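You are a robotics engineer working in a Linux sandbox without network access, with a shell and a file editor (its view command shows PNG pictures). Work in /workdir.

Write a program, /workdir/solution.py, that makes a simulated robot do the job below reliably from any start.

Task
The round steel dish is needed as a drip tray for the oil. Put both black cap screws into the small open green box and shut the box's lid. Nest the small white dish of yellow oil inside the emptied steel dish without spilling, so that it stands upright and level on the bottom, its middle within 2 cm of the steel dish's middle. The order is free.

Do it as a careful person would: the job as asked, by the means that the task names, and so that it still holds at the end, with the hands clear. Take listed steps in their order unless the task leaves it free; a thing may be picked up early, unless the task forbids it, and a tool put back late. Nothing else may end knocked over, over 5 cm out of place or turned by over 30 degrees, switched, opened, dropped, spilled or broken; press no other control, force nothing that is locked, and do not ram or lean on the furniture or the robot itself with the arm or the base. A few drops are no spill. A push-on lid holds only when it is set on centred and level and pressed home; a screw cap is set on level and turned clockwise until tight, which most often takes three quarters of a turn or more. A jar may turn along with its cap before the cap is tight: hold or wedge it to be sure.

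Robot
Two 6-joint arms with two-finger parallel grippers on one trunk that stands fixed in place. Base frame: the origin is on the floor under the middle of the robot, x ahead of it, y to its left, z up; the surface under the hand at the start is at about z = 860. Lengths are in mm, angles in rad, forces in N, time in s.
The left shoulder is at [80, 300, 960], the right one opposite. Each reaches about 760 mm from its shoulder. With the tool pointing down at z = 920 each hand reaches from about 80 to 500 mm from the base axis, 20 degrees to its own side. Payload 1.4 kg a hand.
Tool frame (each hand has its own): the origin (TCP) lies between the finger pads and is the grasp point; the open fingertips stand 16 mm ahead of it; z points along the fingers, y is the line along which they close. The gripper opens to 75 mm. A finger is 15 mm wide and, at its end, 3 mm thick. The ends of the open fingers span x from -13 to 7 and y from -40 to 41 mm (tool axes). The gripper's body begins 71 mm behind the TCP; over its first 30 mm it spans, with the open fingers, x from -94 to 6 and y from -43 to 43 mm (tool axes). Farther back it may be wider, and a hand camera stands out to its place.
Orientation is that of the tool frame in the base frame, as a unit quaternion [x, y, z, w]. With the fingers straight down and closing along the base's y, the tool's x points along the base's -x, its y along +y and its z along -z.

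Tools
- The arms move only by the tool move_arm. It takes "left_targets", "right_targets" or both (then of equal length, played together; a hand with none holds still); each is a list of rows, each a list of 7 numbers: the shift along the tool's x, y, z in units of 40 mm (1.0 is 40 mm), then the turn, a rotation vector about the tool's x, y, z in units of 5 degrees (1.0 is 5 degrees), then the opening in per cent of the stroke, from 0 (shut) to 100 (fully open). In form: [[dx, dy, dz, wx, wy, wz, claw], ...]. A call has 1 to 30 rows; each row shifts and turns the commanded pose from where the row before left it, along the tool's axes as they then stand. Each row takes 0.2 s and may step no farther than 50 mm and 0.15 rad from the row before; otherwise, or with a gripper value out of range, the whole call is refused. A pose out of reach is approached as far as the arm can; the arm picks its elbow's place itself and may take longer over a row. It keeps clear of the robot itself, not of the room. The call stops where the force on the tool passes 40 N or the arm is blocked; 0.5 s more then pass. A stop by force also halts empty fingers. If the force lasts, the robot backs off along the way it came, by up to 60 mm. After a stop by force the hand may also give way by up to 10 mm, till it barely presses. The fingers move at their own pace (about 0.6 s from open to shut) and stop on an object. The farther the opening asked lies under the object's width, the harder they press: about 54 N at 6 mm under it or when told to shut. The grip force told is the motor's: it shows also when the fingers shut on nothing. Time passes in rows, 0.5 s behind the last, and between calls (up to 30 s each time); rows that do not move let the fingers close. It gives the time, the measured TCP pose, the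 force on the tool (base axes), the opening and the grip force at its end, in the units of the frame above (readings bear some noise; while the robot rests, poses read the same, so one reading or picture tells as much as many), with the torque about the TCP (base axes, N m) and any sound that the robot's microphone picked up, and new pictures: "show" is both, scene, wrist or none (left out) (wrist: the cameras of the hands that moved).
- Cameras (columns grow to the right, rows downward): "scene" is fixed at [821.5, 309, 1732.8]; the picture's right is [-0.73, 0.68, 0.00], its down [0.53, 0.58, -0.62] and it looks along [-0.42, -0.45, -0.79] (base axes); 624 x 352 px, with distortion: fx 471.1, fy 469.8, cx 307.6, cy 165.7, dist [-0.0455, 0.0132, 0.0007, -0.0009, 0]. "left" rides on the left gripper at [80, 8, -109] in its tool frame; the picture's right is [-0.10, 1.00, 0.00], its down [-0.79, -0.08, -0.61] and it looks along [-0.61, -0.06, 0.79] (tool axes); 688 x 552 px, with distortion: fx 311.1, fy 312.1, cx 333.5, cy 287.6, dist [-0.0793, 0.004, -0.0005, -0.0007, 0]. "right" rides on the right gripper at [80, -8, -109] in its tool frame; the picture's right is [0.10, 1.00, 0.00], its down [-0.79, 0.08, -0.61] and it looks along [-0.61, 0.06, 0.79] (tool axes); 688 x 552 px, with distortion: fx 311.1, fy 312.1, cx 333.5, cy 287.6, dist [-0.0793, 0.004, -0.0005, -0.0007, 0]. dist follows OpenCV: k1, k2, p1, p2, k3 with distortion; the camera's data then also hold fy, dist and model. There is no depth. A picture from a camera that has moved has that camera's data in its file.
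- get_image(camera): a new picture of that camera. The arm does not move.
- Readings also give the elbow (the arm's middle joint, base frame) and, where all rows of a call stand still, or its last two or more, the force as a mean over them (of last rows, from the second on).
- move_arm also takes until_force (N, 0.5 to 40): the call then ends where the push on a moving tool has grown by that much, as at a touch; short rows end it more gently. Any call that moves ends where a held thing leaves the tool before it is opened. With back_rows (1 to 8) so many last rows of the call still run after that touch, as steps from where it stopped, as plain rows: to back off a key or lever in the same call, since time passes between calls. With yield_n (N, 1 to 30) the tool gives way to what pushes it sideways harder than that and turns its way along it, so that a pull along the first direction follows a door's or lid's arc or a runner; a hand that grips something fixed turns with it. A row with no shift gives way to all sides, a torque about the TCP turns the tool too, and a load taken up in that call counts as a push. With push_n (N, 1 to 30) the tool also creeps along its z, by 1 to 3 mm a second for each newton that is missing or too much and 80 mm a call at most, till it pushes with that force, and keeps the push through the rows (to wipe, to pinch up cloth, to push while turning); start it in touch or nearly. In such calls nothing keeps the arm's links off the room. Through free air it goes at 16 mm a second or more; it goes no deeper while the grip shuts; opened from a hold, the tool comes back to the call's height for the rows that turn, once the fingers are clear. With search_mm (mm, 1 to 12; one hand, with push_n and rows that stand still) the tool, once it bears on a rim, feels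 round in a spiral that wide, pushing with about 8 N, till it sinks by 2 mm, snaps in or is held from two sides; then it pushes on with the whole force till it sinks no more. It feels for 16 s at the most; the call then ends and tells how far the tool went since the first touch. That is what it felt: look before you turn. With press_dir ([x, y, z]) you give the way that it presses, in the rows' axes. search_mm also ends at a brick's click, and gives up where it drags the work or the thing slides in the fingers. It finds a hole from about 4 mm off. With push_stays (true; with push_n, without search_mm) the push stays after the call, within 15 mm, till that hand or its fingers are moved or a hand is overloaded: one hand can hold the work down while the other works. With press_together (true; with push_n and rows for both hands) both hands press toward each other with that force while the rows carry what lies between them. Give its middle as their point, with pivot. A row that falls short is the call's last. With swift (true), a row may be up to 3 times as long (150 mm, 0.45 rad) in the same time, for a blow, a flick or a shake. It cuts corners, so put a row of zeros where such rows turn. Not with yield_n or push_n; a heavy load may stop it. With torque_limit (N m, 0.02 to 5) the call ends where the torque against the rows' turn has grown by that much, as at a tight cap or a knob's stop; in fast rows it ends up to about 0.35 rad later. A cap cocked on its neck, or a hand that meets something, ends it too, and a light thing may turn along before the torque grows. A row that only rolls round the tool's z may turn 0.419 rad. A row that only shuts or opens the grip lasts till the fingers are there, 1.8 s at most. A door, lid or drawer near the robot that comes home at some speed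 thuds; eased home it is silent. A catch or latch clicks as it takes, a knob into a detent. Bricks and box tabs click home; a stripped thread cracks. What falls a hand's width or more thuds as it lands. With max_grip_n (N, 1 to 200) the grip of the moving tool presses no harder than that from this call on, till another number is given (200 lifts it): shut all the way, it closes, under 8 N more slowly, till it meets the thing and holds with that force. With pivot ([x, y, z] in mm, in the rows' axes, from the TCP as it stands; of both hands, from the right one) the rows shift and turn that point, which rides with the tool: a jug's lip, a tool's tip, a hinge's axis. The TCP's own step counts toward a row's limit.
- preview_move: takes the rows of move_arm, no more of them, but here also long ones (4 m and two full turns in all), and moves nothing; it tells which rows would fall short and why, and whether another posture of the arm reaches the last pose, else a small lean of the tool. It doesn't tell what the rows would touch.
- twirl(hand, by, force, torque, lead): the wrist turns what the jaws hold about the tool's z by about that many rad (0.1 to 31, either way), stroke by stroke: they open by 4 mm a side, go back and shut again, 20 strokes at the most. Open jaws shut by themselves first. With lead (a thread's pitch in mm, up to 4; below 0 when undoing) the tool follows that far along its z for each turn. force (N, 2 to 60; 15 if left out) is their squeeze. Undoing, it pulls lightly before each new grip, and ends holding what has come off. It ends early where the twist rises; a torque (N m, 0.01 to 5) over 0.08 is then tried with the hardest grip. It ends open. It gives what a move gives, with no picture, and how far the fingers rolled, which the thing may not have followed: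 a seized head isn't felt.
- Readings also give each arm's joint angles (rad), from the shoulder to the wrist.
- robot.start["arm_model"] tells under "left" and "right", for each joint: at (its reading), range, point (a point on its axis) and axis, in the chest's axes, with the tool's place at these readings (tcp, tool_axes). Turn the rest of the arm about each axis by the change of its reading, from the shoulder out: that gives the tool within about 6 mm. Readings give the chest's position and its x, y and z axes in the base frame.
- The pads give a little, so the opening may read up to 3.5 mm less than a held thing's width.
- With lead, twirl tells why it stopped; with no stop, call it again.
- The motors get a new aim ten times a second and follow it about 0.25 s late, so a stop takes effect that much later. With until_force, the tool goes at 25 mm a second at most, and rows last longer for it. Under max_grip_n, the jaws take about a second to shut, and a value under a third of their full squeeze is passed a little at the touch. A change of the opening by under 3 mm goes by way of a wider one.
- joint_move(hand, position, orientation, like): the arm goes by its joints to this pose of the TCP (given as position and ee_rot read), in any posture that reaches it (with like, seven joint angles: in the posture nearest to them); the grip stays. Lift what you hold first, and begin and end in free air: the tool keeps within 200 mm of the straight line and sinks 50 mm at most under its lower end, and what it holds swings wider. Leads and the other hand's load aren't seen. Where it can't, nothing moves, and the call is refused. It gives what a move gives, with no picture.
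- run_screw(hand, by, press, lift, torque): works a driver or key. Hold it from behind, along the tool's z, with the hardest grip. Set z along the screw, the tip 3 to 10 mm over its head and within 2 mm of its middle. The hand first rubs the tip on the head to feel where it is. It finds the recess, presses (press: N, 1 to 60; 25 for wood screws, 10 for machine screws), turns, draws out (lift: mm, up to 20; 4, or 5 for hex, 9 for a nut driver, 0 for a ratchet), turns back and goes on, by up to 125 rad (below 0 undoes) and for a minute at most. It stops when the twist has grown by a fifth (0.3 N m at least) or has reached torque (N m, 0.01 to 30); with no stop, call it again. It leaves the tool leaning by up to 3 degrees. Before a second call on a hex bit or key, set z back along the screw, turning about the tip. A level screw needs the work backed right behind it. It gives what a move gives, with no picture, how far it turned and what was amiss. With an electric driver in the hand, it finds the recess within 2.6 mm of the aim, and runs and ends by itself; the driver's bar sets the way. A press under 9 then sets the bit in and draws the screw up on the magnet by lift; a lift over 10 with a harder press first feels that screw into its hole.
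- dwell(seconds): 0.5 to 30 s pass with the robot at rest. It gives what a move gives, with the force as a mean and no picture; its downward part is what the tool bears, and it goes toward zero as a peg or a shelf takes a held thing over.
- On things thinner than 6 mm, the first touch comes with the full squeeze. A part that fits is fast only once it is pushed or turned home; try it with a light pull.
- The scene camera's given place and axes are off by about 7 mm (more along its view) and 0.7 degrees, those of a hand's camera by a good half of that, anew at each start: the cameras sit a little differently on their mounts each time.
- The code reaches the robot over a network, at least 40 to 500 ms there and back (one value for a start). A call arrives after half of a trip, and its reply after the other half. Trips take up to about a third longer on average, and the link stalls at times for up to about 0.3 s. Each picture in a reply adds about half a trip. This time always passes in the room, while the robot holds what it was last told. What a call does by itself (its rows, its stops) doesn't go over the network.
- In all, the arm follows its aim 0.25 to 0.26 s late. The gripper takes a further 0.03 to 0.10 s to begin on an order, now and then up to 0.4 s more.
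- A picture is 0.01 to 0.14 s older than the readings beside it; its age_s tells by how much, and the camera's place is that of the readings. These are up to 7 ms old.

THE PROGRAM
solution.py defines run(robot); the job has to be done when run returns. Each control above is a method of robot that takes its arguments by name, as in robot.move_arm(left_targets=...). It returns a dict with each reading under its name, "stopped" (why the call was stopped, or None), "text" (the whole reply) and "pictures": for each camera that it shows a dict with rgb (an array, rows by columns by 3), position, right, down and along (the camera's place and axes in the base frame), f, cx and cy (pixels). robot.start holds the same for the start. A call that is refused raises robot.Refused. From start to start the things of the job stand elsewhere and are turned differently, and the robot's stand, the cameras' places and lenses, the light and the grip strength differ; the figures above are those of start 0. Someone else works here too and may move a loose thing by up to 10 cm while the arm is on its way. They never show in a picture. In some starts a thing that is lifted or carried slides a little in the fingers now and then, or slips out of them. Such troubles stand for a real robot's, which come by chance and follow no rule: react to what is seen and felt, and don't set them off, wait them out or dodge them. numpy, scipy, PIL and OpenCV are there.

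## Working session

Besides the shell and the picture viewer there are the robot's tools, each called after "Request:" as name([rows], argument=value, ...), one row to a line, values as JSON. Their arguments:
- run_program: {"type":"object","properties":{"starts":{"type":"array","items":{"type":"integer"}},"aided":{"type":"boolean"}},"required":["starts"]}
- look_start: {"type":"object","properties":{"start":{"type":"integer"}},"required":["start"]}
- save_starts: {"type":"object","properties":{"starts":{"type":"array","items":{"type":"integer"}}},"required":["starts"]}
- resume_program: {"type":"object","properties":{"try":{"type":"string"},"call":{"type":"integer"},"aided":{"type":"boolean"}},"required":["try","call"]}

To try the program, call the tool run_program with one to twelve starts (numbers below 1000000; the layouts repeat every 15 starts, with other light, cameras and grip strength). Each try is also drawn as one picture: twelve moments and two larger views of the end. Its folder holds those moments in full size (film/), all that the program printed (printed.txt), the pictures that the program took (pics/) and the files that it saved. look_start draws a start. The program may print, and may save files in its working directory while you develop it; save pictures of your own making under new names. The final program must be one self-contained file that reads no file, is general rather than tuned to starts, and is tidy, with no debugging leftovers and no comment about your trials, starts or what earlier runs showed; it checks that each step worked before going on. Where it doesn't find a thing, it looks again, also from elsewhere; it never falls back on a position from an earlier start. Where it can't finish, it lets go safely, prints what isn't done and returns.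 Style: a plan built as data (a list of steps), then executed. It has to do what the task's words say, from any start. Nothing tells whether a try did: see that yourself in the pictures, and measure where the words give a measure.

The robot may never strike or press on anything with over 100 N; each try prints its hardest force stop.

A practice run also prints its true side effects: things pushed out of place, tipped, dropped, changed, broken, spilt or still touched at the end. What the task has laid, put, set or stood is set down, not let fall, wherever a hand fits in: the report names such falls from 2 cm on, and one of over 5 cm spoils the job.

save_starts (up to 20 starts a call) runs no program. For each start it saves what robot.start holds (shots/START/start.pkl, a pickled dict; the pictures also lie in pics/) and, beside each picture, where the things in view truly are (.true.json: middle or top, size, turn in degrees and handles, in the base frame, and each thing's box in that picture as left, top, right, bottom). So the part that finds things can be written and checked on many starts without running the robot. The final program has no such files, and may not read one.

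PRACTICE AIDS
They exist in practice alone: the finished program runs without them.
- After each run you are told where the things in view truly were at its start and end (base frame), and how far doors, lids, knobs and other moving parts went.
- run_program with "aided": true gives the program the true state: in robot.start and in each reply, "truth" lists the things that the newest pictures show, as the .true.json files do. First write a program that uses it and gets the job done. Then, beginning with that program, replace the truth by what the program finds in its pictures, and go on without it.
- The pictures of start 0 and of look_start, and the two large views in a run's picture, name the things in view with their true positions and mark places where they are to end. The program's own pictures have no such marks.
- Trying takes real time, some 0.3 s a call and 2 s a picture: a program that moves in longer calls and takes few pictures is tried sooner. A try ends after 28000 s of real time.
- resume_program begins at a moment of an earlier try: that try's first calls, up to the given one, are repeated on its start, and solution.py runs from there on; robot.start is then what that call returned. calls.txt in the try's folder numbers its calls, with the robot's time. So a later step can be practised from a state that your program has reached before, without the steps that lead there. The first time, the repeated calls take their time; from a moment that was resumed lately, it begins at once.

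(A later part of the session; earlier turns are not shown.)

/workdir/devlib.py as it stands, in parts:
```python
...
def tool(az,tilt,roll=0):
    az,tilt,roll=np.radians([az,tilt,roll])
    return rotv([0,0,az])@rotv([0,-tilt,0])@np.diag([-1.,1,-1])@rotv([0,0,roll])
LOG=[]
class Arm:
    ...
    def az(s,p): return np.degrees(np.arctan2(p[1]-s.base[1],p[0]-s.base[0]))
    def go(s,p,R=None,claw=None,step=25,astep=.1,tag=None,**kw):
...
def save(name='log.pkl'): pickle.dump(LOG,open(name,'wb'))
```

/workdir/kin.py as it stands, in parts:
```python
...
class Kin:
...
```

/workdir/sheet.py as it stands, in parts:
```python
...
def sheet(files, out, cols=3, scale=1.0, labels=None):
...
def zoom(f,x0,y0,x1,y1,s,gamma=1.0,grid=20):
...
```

View /workdir/pics/a.png

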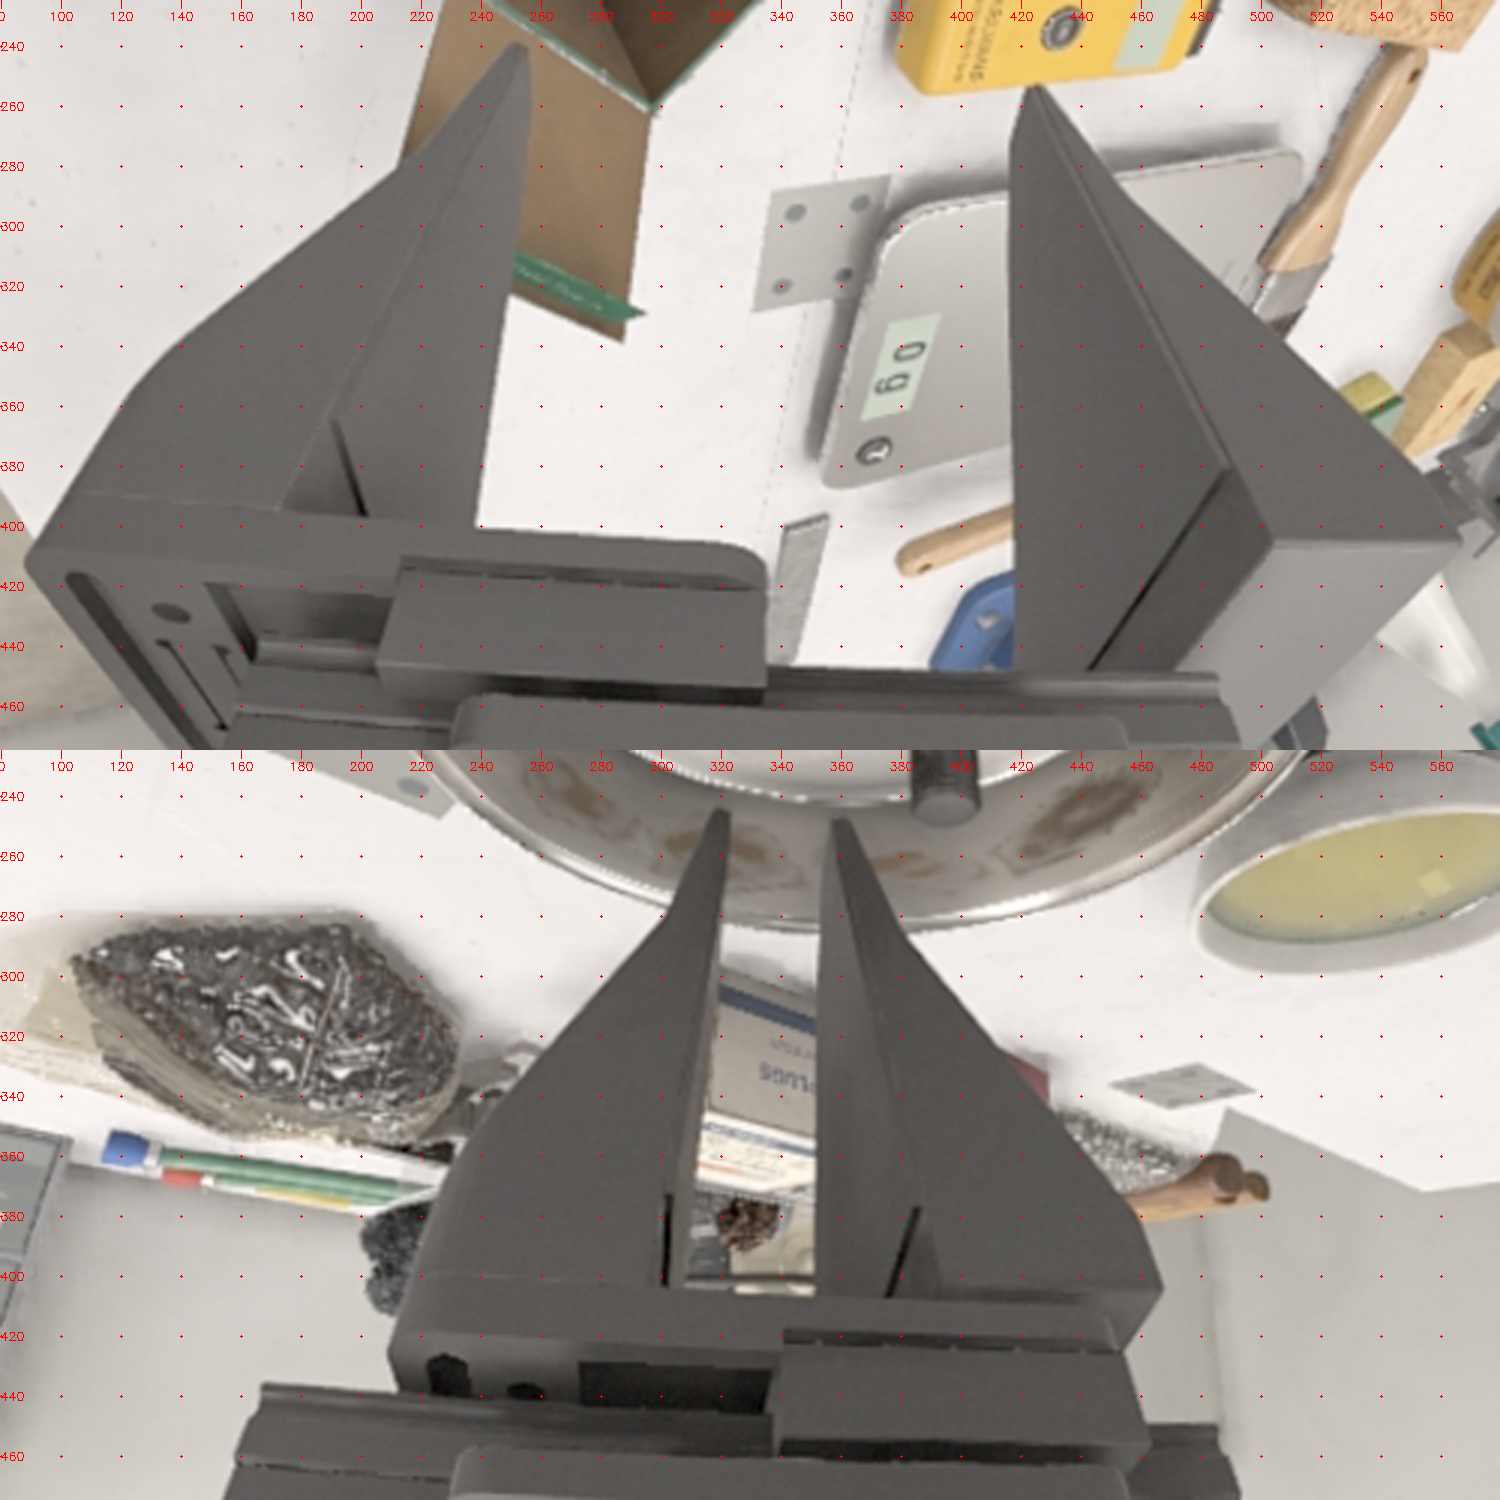

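View /workdir/pics/b.png

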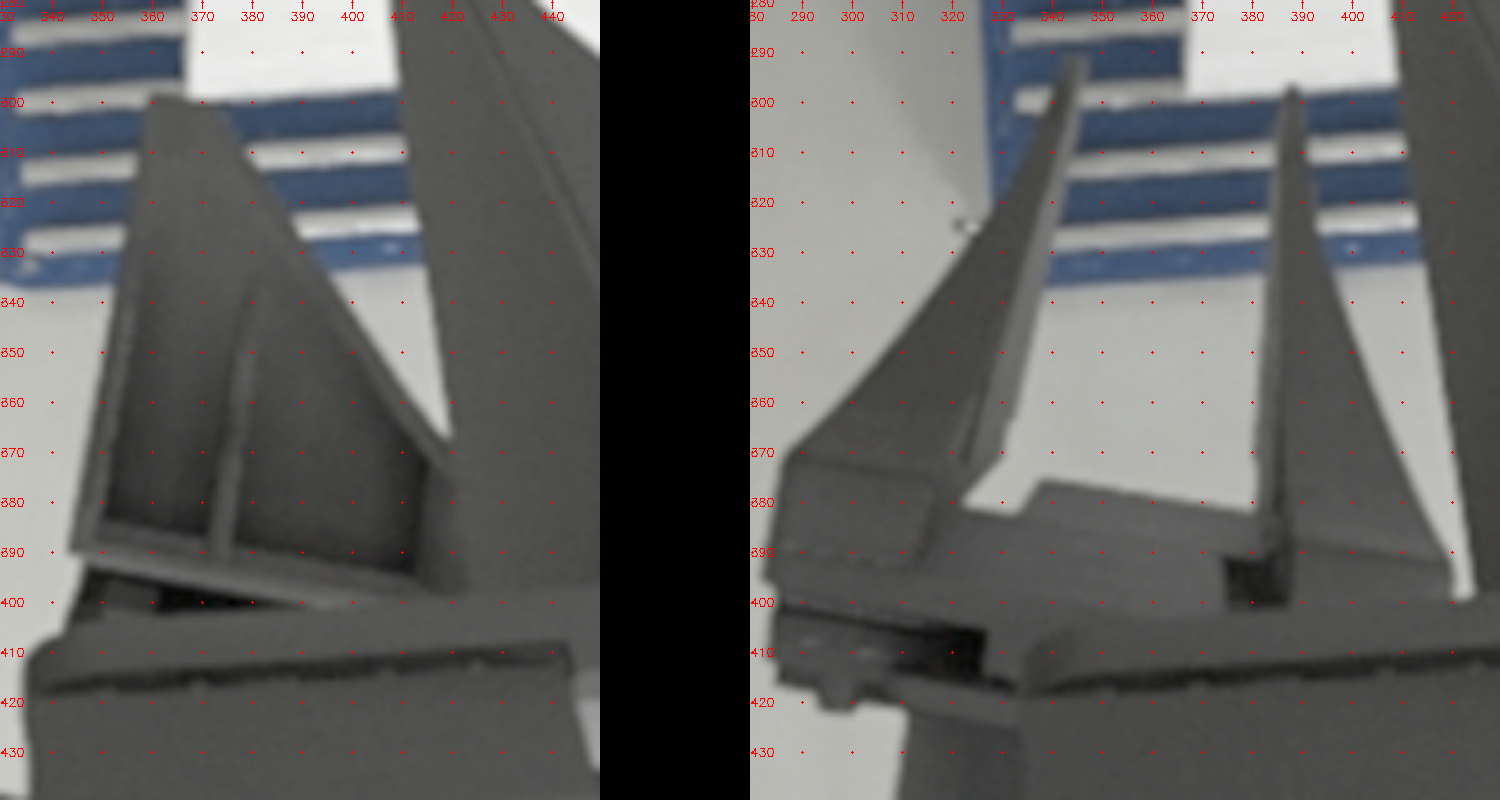

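```bash
cd /workdir; cat > t2.py <<'E'
import pickle,numpy as np,cv2
from devlib import *
np.set_printoptions(suppress=True,precision=3,linewidth=200)
for run in ('002_start0','003_start13'):
  L=pickle.load(open(f'runs/{run}/log.pkl','rb'))
  for tag,side,p,R,r in L:
    if side in r.get('pictures',{}):
        pic=r['pictures'][side]; p=np.array(r[side+'_position']);R=Rot.from_quat(r[side+'_ee_rot']).as_matrix()
        print(tag,side,R.T@(pic['position']-p),R.T@pic['right'],R.T@pic['along'],pic['age_s'])
K=np.array([[311.1,0,333.5],[0,312.1,287.6],[0,0,1]]);D=np.array([-0.0793, 0.004, -0.0005, -0.0007, 0])
r=np.array([.1,.995,0]);a=np.array([-.609,.061,.791]);M=np.array([r,np.cross(a,r),a]);c=np.array([80,-8,-109.])
def ray(uv): return np.r_[cv2.undistortPoints(np.array([[uv]],float),K,D)[0,0],1]@M
def tri(u1,u2,s):
    d1,d2=ray(u1),ray(u2); c1=c-[0,s*37.45,0]; c2=c-[0,s*7.4,0]
    t=np.linalg.lstsq(np.c_[d1,-d2],c2-c1,rcond=None)[0]
    return (c1+t[0]*d1).round(1),(c2+t[1]*d2).round(1)
for u1,u2 in [((425,253),(360,247.5)),((416.5,273),(353.5,268)),((452,292),(381,286)),((567,405),(467,404)),((489,381),(385,377)),((504,406),(393,403))]: print(tri(u1,u2,1))
for u1,u2 in [((253,240),(320.5,245)),((191,365),(302.5,373)),((88,412),(209,425)),((212,282),(299,285)),((128,350),(240,352))]: print(tri(u1,u2,-1))
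def onx(uv,x): d=ray(uv); return (c+d*(x-c[0])/d[0]).round(1)
def ony(uv,y): d=ray(uv); return (c+d*(y-c[1])/d[1]).round(1)
print([onx(u,7) for u in [(425,253),(452,292),(500,335),(567,405),(504,406)]])
print([onx(u,7) for u in [(253,240),(212,282),(128,350),(88,412),(173,394),(335,412)]])
print([ony(u,37.5) for u in [(416.5,273),(416,300),(417,360),(418,445),(423,253)]])
E
python3 t2.py
```

```text
box1 right [  80.116   -8.163 -109.11 ] [ 0.096  0.995 -0.001] [-0.609  0.06   0.791] 0.022
box2 right [  80.145   -7.499 -109.289] [0.097 0.995 0.001] [-0.609  0.059  0.791] 0.023
box3 right [  80.046   -8.159 -109.12 ] [0.097 0.995 0.   ] [-0.61   0.059  0.79 ] 0.044
box4 right [  79.924   -7.764 -108.841] [ 0.095  0.996 -0.001] [-0.61   0.059  0.79 ] 0.029
dish1 right [  80.262   -7.521 -109.216] [ 0.095  0.995 -0.001] [-0.609  0.059  0.791] 0.033
dish2 right [  80.319   -7.553 -109.159] [ 0.096  0.995 -0.001] [-0.609  0.06   0.791] 0.028
dish3 right [  80.054   -7.905 -109.011] [ 0.095  0.996 -0.001] [-0.609  0.058  0.791] 0.03
dish4 right [  80.31    -7.93  -108.885] [0.096 0.995 0.001] [-0.609  0.058  0.791] 0.024
oil1 left [  79.304    8.092 -108.986] [-0.1    0.995  0.001] [-0.609 -0.062  0.791] 0.045
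oil2 left [  80.081    8.231 -108.641] [-0.098  0.995  0.001] [-0.61  -0.061  0.79 ] 0.039
oil3 left [  79.855    7.387 -108.748] [-0.099  0.995 -0.001] [-0.608 -0.06   0.792] 0.031
oil4 left [  80.094    8.109 -108.535] [-0.098  0.995  0.001] [-0.609 -0.06   0.791] 0.045
see left [  79.354    7.722 -108.416] [-0.096  0.995  0.001] [-0.609 -0.06   0.791] 0.035
see left [  79.68     7.771 -108.006] [-0.096  0.995  0.001] [-0.608 -0.06   0.791] 0.036
see left [  79.545    7.668 -108.24 ] [-0.096  0.995  0.001] [-0.608 -0.06   0.792] 0.032
see left [  79.615    7.769 -108.169] [-0.096  0.995  0.001] [-0.608 -0.059  0.792] 0.037
see left [  79.19     7.767 -108.173] [-0.096  0.995  0.002] [-0.608 -0.06   0.792] 0.042
see left [  79.191    7.766 -108.314] [-0.096  0.995  0.002] [-0.608 -0.06   0.792] 0.047
(array([10.8,  3.5, 12.1]), array([10.6,  3.5, 12. ]))
(array([ 0.4,  1.9, 10.6]), array([ 0.3,  1.9, 10.5]))
(array([ 6. , 11.3, -9.5]), array([ 6.1, 11.3, -9.4]))
(array([ 11.7,  26.5, -65. ]), array([ 11.6,  26.5, -65.1]))
(array([ 11.9,   5.4, -57.8]), array([ 11.8,   5.4, -57.9]))
(array([ 12.2,   6.4, -65.8]), array([ 12.2,   6.4, -66. ]))
(array([ 9.4,  0.6, 12.4]), array([ 9.7,  0.6, 12.6]))
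(array([ 10.,  -2., -57.]), array([ 10.1,  -2. , -56.9]))
(array([  7.3, -23.2, -71.6]), array([  7.2, -23.2, -71.9]))
(array([ 12.7,  -5.9, -23.9]), array([ 13.8,  -6. , -23.1]))
(array([ 12.9, -18.9, -56.1]), array([ 14.1, -19. , -54.6]))
[array([ 7. , 43.6, 18.7]), array([  7. ,  48. , -10.8]), array([  7. ,  58.9, -34. ]), array([  7. ,  68.9, -61.9]), array([  7. ,  47.8, -62.5])]
[array([  7. , -37.9,  16.6]), array([  7. , -46.4, -16.7]), array([  7. , -60.6, -51.5]), array([  7. , -60.9, -71.5]), array([  7. , -42.3, -64.3]), array([  7. ,  -0.3, -66.2])]
[array([ 3.6, 37.5,  6. ]), array([-4.7, 37.5, -3.2]), array([-19.8,  37.5, -24.7]), array([-38.4,  37.5, -52.4]), array([14.3, 37.5,  5.7])]
```

```bash
cd /workdir; python3 -c "
from sheet import *
d='runs/002_start0/pics/'
sheet([zoom(d+'014_right.png',190,25,620,310,4,1,0)],'pics/a.png',1)
"
```

```text
(no output)
```

View /workdir/pics/a.png

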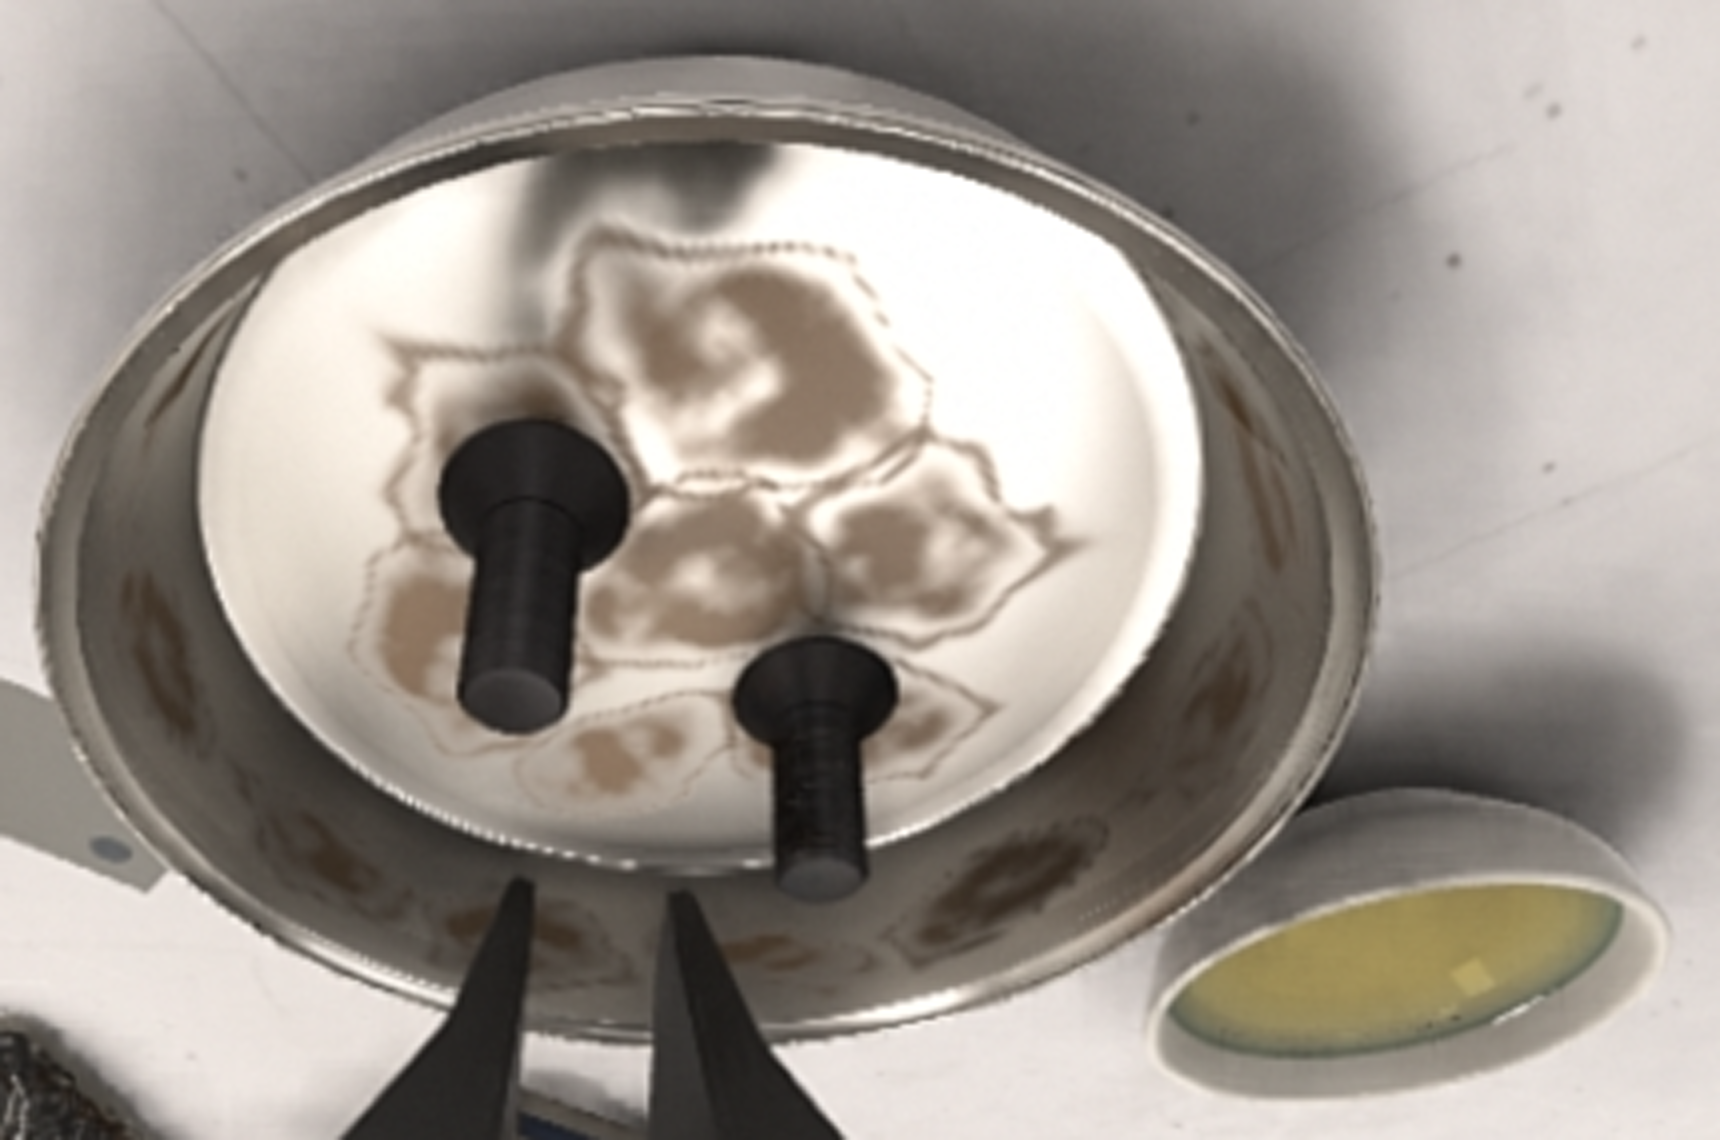

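```bash
cd /workdir; cat >> devlib.py <<'E'
def ik(side,p,R):
    """returns elbow bend, q5, sideways bend, roll"""
    b=np.array([60,300 if side=='left' else -300,960.])
    W=p-166*R[:,2]-44.4*R[:,0]-b
    e=np.array([W[0],W[1],0])/np.hypot(W[0],W[1]); n=np.array([-e[1],e[0],0])
    u=R[:,2]-n*(R[:,2]@n); u/=np.linalg.norm(u)
    J=W-74.1*u-20*e; r,h=J@e,J[2]; d=np.hypot(r,h)
    c=(d*d-264**2-252.2**2)/(2*264*252.2)
    if c>1: return -1,0,0,0
    bend=np.arccos(c); fore=np.arctan2(h,r)-np.arctan2(264*np.sin(bend),252.2+264*c)
    q5=fore-np.arctan2(u[2],u@e)-0.235
    a=np.cross(u,n)
    return bend,q5,np.arcsin(R[:,2]@n),np.arctan2(R[:,1]@a,-R[:,0]@a)
def ok(side,p,R,m=0.45):
    b,q5,s,r=ik(side,np.array(p,float),R)
    return b>m and abs(q5)<1.45 and abs(s)<1.4 and abs(r)<1.95
def mintilt(side,ps,az,roll=0,lo=10):
    for t in range(lo,85):
        if all(ok(side,p,tool(az,t,roll)) for p in ps): return t
def d(a): return np.array([np.cos(np.radians(a)),np.sin(np.radians(a)),0])
def truth(r):
    T={}
    for t in r['truth']:
        if 'centre' in t: T.setdefault(t['name'],[]).append(t)
    return T
E
python3 -c "
from devlib import *
import kin
s=pickle.load(open('shots/0/start.pkl','rb'))
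K=kin.Kin(s['arm_model']['right'],np.array([0,0,960.]))
for a in [(0,40,0),(30,40,60),(-20,50,-90)]:
    p=np.array([600,-200,950.]);R=tool(*a)
    print(K.ik(p,R),ik('right',p,R))
"
cat > solution.py <<'E'
import sys,os
sys.path.insert(0,'/workdir')
from devlib import *
def run(robot):
    T=truth(robot.start)
    LOG.append(('start','right',None,None,robot.start))
    R=Arm(robot,'right'); L=Arm(robot,'left')
    c=lambda n,i=0: np.array(T[n][i]['centre'])
    box=c('cap screw box'); dish=c('steel parts dish'); oil=c('dish of linseed oil')
    def at(p,z): return np.array([p[0],p[1],z])
    def look(A,p,tag,roll=0,lo=10,claw=None,show='wrist'):
        a=A.az(p); t=mintilt(A.side,[p],a,roll,lo)
        if roll*getattr(A,'roll',0)<0: A.go(A.p,tool(a,t+15,0),step=45,astep=.14)
        A.roll=roll
        A.go(p,tool(a,t,roll),claw=claw,tag=f'{tag} {t}',show=show,step=45,astep=.14)
    R.go(R.p+[0,0,120],tool(0,15),tag='up',show='wrist')
    look(R,at(box-60*d(R.az(box)),1005),'box')
    look(R,at(box,1000),'box',claw=16,show='both')
    look(R,at(dish-60*d(R.az(dish)),1000),'dish',claw=100)
    look(R,at(c('cap screw',0),965),'dish',claw=60)
    look(R,at(c('cap screw',1),940),'dish',claw=60)
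    look(R,at(dish-60*d(R.az(dish)),1000),'x',claw=100,show='none')
    R.go([380,-300,1000],tool(0,15),step=45)
    L.go(L.p+[0,0,120],tool(0,15),tag='up',show='wrist')
    near=oil-42*d(L.az(oil))
    look(L,at(near,960),'oil',90,20)
    look(L,at(near,925),'oil',90,20,claw=40)
    look(L,at(dish-42*d(L.az(dish)),960),'dish',90,20,claw=3)
    look(L,at(dish-42*d(L.az(dish)),960),'dish',-90,20,claw=3)
    look(L,at(near,960),'x',-90,20,claw=40,show='none')
    look(L,at(near,925),'oil',-90,20,claw=40)
    save()
E
```

```text
(array([0.21103953, 0.64341239, 0.        , 1.20030133, 0.61061833,
       1.70579618, 0.16276111]), np.float64(1.3574082852873169e-12)) (np.float64(0.956698279523307), np.float64(0.6173197328396386), np.float64(-0.1349144247326935), np.float64(0.16248141592110166))
(array([0.04560722, 0.67788714, 0.        , 1.19143699, 0.63181284,
       1.27057233, 0.66950225]), np.float64(3.2804866876464766e-13)) (np.float64(0.9481268725329572), np.float64(0.6382706339614516), np.float64(0.30032288600344975), np.float64(0.6691847998984278))
(array([ 0.40184195,  0.64609882,  0.        ,  1.39705633,  0.38154068,
        2.12068641, -1.03036355]), np.float64(2.8299266116372083e-13)) (np.float64(1.1548713227772176), np.float64(0.3873056440570297), np.float64(-0.5500623384291483), np.float64(-1.0303388358660213))
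```

Request:
run_program(starts=[1,2,3,4,5,6,7,8,9,12], aided=true)

```text
start 1: the program ran to its end; ended at 37 s after 16 calls; force stops 0; side effects: none; picture: runs/004_start1/film.png
truly, at the start (base frame, mm): cap screw middle [580.0, -25.0, 890.0], turned -90.0 degrees; cap screw box top [520.0, -284.0, 862.0], turned -124.0 degrees; cap screw middle [580.0, -75.0, 890.0], turned -90.0 degrees; cap screw box lid middle [484.0, -260.0, 941.0], turned to 120.0 degrees (shut 0.0, open 150.0); dish of linseed oil middle [543.0, 115.0, 875.0], turned 62.0 degrees; parts dish top [580.0, -50.0, 874.0], turned -90.0 degrees; cap screw box middle [520.0, -284.0, 887.0], turned -124.0 degrees; steel parts dish middle [580.0, -50.0, 881.0], turned -90.0 degrees; lock washer box lid middle [753.0, 199.0, 903.0], turned to -0.0 degrees (shut 0.0, open 150.0); lock washer box middle [755.0, 199.0, 881.0], turned -100.0 degrees; taper plug box middle [793.0, 94.0, 887.0], turned -91.0 degrees; taper plug box lid middle [795.0, 94.0, 914.0], turned to -0.0 degrees (shut 0.0, open 150.0)
truly, at the end (base frame, mm): cap screw middle [555.0, -43.0, 890.0], turned -92.0 degrees; cap screw box top [520.0, -284.0, 862.0], turned -124.0 degrees; cap screw middle [580.0, -75.0, 890.0], turned -90.0 degrees; cap screw box lid middle [484.0, -260.0, 941.0], turned to 120.0 degrees (shut 0.0, open 150.0); dish of linseed oil middle [543.0, 115.0, 875.0], turned 62.0 degrees; parts dish top [580.0, -50.0, 874.0], turned -90.0 degrees; cap screw box middle [520.0, -284.0, 887.0], turned -124.0 degrees; steel parts dish middle [580.0, -50.0, 881.0], turned -90.0 degrees; lock washer box lid middle [753.0, 199.0, 903.0], turned to -0.0 degrees (shut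 0.0, open 150.0); lock washer box middle [755.0, 199.0, 881.0], turned -100.0 degrees; taper plug box lid middle [795.0, 94.0, 914.0], turned to -0.0 degrees (shut 0.0, open 150.0); taper plug box middle [793.0, 94.0, 887.0], turned -91.0 degrees; button middle [756.0, -400.0, 884.0], slid to -0.0 (shut 0.0, open 2.0); rusty cup brush middle [904.0, 198.0, 898.0], turned 160.0 degrees; screw bag middle [901.0, 317.0, 871.0], turned -90.0 degrees; wood moisture meter middle [775.0, -400.0, 872.0], turned -90.0 degrees
truly, parts that move: cap screw box lid turns from 0 (shut) to 150 (open) degrees: 120 at the start, 120 to 120 on the way, 120 at the end; lock washer box lid turns from 0 (shut) to 150 (open) degrees: -0 at the start, -0 to -0 on the way, -0 at the end; taper plug box lid turns from 0 (shut) to 150 (open) degrees: -0 at the start, -0 to -0 on the way, -0 at the end; button slides from 0 (shut) to 2 (open) mm: -0 at the start, -0 to -0 on the way, -0 at the end; parts scale tare button slides from 0 (shut) to 2 (open) mm: -0 at the start, -0 to -0 on the way, -0 at the end; clamp arm turns from 0 (shut) to 90 (open) degrees: -0 at the start, -0 to -0 on the way, -0 at the end; clamp lever turns from 0 (shut) to 40 (open) degrees: -0 at the start, -0 to -0 on the way, -0 at the end
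up right t 1.8 cmd [ 307.5 -296.5 1004.4] err [-2.1 -0.3 -2.9] [-0.   0.6  0.2] F [-1.6, -1.2, -4.6] w 75.0 None
box 10 right t 3.9 cmd [ 460.  -286.1 1005. ] err [ 0.3 -0.2  0.5] [ 0.1 -0.1 -0.4] F [-10.4, -1.6, -4.6] w 75.0 None
box 17 right t 6.0 cmd [ 520. -284. 1000.] err [-0.9 -0.3  2.9] [ 0.1  0.1 -0.1] F [-5.3, 0.4, -3.2] w 11.9 None
dish 29 right t 8.6 cmd [ 525.9  -76.  1000. ] err [4.6 0.4 4.2] [ 0.6 -0.6 -0.3] F [11.1, 5.9, 5.5] w 74.6 None
dish 39 right t 10.3 cmd [580. -25. 965.] err [ 1.3 -3.   4.4] [ 0.1 -0.1 -0.2] F [-13.2, -6.6, -4.4] w 44.5 None
dish 32 right t 12.1 cmd [580. -75. 940.] err [3.2 0.8 9.1] [ 0.6 -1.3  0.1] F [6.6, 4.7, 3.1] w 44.5 None
x 29 right t 13.7 cmd [ 525.9  -76.  1000. ] err [ 2.2 -2.2 -6.7] [-0.1  0.5 -0.4] F [1.0, 0.4, 0.0] w 74.6 None
None right t 15.9 cmd [ 380. -300. 1000.] err [ 4.   2.  -1.7] [ 0.1  0.2 -0.1] F [5.1, 0.5, 2.8] w 74.6 None
up left t 17.9 cmd [ 396.8  297.4 1005.6] err [ 0.2  1.5 -7.2] [-0.2  0.6 -0. ] F [3.0, 0.0, 0.4] w 75.0 None
oil 20 left t 22.0 cmd [503.8 130.  960. ] err [-2.1  3.5 -0.3] [0.4 0.2 0.8] F [-8.1, 4.2, -1.6] w 75.0 None
oil 20 left t 23.9 cmd [503.8 130.  925. ] err [1.  0.8 5.1] [ 0.  -0.5  0.5] F [-0.2, 1.0, 0.8] w 30.4 None
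dish 28 left t 26.0 cmd [545.2 -26.5 960. ] err [0.7 2.7 0.6] [-0.3 -0.3  0.3] F [-10.1, 8.1, -3.9] w 3.1 None
None left t 29.9 cmd [545.2 -26.5 960. ] err [-1.4 -1.2 -8.3] [ 0.6  1.  -0.3] F [10.5, -7.5, 2.1] w 3.1 None
dish 28 left t 33.4 cmd [545.2 -26.5 960. ] err [ 0.3 -1.2  0.9] [ 0.3 -0.3 -0.3] F [-11.0, 6.1, -4.5] w 3.1 None
x 20 left t 35.4 cmd [503.8 130.  960. ] err [ 1.9 -1.3 -3.8] [0.1 0.3 0.1] F [7.9, -1.9, 1.6] w 29.9 None
oil 20 left t 36.6 cmd [503.8 130.  925. ] err [-0.5 -0.1  0.8] [0.1 0.  0.1] F [3.8, -1.6, 2.2] w 29.9 None

start 2: the program ran to its end; ended at 34 s after 16 calls; force stops 0; side effects: none; picture: runs/004_start2/film.png
truly, at the start (base frame, mm): cap screw middle [580.0, -25.0, 890.0], turned -90.0 degrees; cap screw box top [624.0, -350.0, 862.0], turned 46.0 degrees; cap screw middle [580.0, -75.0, 890.0], turned -90.0 degrees; cap screw box lid middle [655.0, -380.0, 941.0], turned to 120.0 degrees (shut 0.0, open 150.0); dish of linseed oil middle [541.0, 118.0, 875.0], turned -74.0 degrees; parts dish top [580.0, -50.0, 874.0], turned -90.0 degrees; cap screw box middle [624.0, -350.0, 887.0], turned 46.0 degrees; steel parts dish middle [580.0, -50.0, 881.0], turned -90.0 degrees; lock washer box lid middle [753.0, 199.0, 903.0], turned to -0.0 degrees (shut 0.0, open 150.0); lock washer box middle [755.0, 199.0, 881.0], turned -100.0 degrees; button middle [756.0, -400.0, 884.0], slid to -0.0 (shut 0.0, open 2.0); wood moisture meter middle [775.0, -400.0, 872.0], turned -90.0 degrees; taper plug box middle [793.0, 94.0, 887.0], turned -91.0 degrees; taper plug box lid middle [795.0, 94.0, 914.0], turned to -0.0 degrees (shut 0.0, open 150.0)
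truly, at the end (base frame, mm): cap screw middle [580.0, -25.0, 890.0], turned -90.0 degrees; cap screw box top [624.0, -350.0, 862.0], turned 46.0 degrees; cap screw middle [580.0, -75.0, 890.0], turned -90.0 degrees; cap screw box lid middle [655.0, -380.0, 941.0], turned to 120.0 degrees (shut 0.0, open 150.0); dish of linseed oil middle [541.0, 118.0, 875.0], turned -74.0 degrees; parts dish top [580.0, -50.0, 874.0], turned -90.0 degrees; steel parts dish middle [580.0, -50.0, 881.0], turned -90.0 degrees; lock washer box lid middle [753.0, 199.0, 903.0], turned to -0.0 degrees (shut 0.0, open 150.0); lock washer box middle [755.0, 199.0, 881.0], turned -100.0 degrees; cap screw box middle [624.0, -350.0, 887.0], turned 46.0 degrees; taper plug box lid middle [795.0, 94.0, 914.0], turned to -0.0 degrees (shut 0.0, open 150.0); taper plug box middle [793.0, 94.0, 887.0], turned -91.0 degrees; rusty cup brush middle [904.0, 198.0, 898.0], turned 160.0 degrees; screw bag middle [901.0, 317.0, 871.0], turned -90.0 degrees; wood moisture meter middle [775.0, -400.0, 872.0], turned -90.0 degrees; stripping disc middle [928.0, 127.0, 905.0], turned -91.0 degrees
truly, parts that move: cap screw box lid turns from 0 (shut) to 150 (open) degrees: 120 at the start, 120 to 120 on the way, 120 at the end; lock washer box lid turns from 0 (shut) to 150 (open) degrees: -0 at the start, -0 to -0 on the way, -0 at the end; button slides from 0 (shut) to 2 (open) mm: -0 at the start, -0 to -0 on the way, -0 at the end; taper plug box lid turns from 0 (shut) to 150 (open) degrees: -0 at the start, -0 to -0 on the way, -0 at the end; parts scale tare button slides from 0 (shut) to 2 (open) mm: -0 at the start, -0 to -0 on the way, -0 at the end; clamp arm turns from 0 (shut) to 90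 (open) degrees: -0 at the start, -0 to -0 on the way, -0 at the end; clamp lever turns from 0 (shut) to 40 (open) degrees: -0 at the start, -0 to -0 on the way, -0 at the end
up right t 1.7 cmd [ 393.9 -299.3 1005.1] err [ 0.5 -0.6 -5.6] [ 0.2  0.7 -0.1] F [-1.2, 0.0, -2.7] w 74.9 None
box 27 right t 3.7 cmd [ 564.2 -344.7 1005. ] err [-1.2  0.6  0.8] [0.1 0.7 0.3] F [-0.9, 0.4, 0.1] w 74.9 None
box 39 right t 5.1 cmd [ 624. -350. 1000.] err [ 0.  -0.2  6.4] [ 0.  -0.3  0.1] F [-3.7, 0.5, -0.7] w 11.8 None
dish 29 right t 7.7 cmd [ 525.9  -76.  1000. ] err [-1.9 -3.   6.7] [ 0.5 -0.6  0.2] F [3.5, 1.0, 2.2] w 74.9 None
dish 39 right t 9.3 cmd [580. -25. 965.] err [-1.6 -2.7  4.9] [ 0.3  0.2 -0. ] F [-1.0, 0.2, 0.2] w 44.8 None
dish 32 right t 10.8 cmd [580. -75. 940.] err [1.5 1.  7.3] [ 0.6 -0.9 -0.1] F [-11.9, -4.8, -3.2] w 44.8 None
x 29 right t 12.2 cmd [ 525.9  -76.  1000. ] err [ 1.6 -1.2 -8.8] [-0.3  0.8 -0. ] F [2.8, 1.4, -1.2] w 74.9 None
None right t 14.3 cmd [ 380. -300. 1000.] err [ 3.3 -0.9  0.7] [-0.2 -0.5 -0.4] F [5.7, 0.9, 2.3] w 74.9 None
up left t 16.1 cmd [ 397.   300.9 1006.9] err [ 0.2  0.8 -6. ] [ 0.1  0.7 -0.1] F [-2.1, 0.4, -3.5] w 74.9 None
oil 20 left t 19.9 cmd [501.7 132.9 960. ] err [-1.6  5.7  1.3] [0.2 0.4 0.6] F [-3.9, 3.8, -1.1] w 74.9 None
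oil 20 left t 21.7 cmd [501.7 132.9 925. ] err [1.3 2.5 6.9] [-0.3 -0.5  0.4] F [0.3, 0.0, 1.5] w 30.0 None
dish 28 left t 23.5 cmd [545.2 -26.5 960. ] err [0.9 1.  5.7] [-0.5 -0.3  0.1] F [-11.4, 9.7, -4.3] w 1.9 None
None left t 27.1 cmd [545.2 -26.5 960. ] err [-1.1 -2.3 -8.7] [ 0.5  0.8 -0.4] F [-0.3, 0.1, -1.6] w 1.9 None
dish 28 left t 30.3 cmd [545.2 -26.5 960. ] err [ 1.1 -1.8  1. ] [ 0.1 -0.7 -0.5] F [2.9, -2.1, 0.9] w 1.9 None
x 20 left t 32.1 cmd [501.7 132.9 960. ] err [ 4.  -2.3 -3.2] [0.2 0.4 0.1] F [3.1, -0.6, 0.0] w 30.0 None
oil 20 left t 33.2 cmd [501.7 132.9 925. ] err [ 1.8 -1.   1. ] [0.2 0.3 0.2] F [4.9, -1.7, 1.3] w 30.0 None

start 3: the program ran to its end; ended at 35 s after 16 calls; force stops 0; side effects: none; picture: runs/004_start3/film.png
truly, at the start (base frame, mm): cap screw middle [530.0, -25.0, 890.0], turned -90.0 degrees; cap screw box top [556.0, -238.0, 862.0], turned 83.0 degrees; cap screw middle [530.0, -75.0, 890.0], turned -90.0 degrees; cap screw box lid middle [599.0, -243.0, 941.0], turned to 120.0 degrees (shut 0.0, open 150.0); dish of linseed oil middle [435.0, 261.0, 875.0], turned 46.0 degrees; parts dish top [530.0, -50.0, 874.0], turned -90.0 degrees; cap screw box middle [556.0, -238.0, 887.0], turned 83.0 degrees; steel parts dish middle [530.0, -50.0, 881.0], turned -90.0 degrees; wood moisture meter middle [725.0, -400.0, 872.0], turned -90.0 degrees; lock washer box lid middle [703.0, 199.0, 903.0], turned to -0.0 degrees (shut 0.0, open 150.0); lock washer box middle [705.0, 199.0, 881.0], turned -100.0 degrees; parts scale tare button middle [689.0, -615.0, 879.0], slid to -0.0 (shut 0.0, open 2.0)
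truly, at the end (base frame, mm): cap screw middle [530.0, -25.0, 890.0], turned -90.0 degrees; cap screw box top [556.0, -238.0, 862.0], turned 83.0 degrees; cap screw middle [530.0, -75.0, 890.0], turned -90.0 degrees; cap screw box lid middle [599.0, -243.0, 941.0], turned to 120.0 degrees (shut 0.0, open 150.0); dish of linseed oil middle [435.0, 261.0, 875.0], turned 46.0 degrees; parts dish top [530.0, -50.0, 874.0], turned -90.0 degrees; cap screw box middle [556.0, -238.0, 887.0], turned 83.0 degrees; lock washer box lid middle [703.0, 199.0, 903.0], turned to -0.0 degrees (shut 0.0, open 150.0); steel parts dish middle [530.0, -50.0, 881.0], turned -90.0 degrees; lock washer box middle [705.0, 199.0, 881.0], turned -100.0 degrees; wood moisture meter middle [725.0, -400.0, 872.0], turned -90.0 degrees; taper plug box middle [743.0, 94.0, 887.0], turned -91.0 degrees; taper plug box lid middle [745.0, 94.0, 914.0], turned to -0.0 degrees (shut 0.0, open 150.0); screw bag middle [851.0, 317.0, 871.0], turned -90.0 degrees
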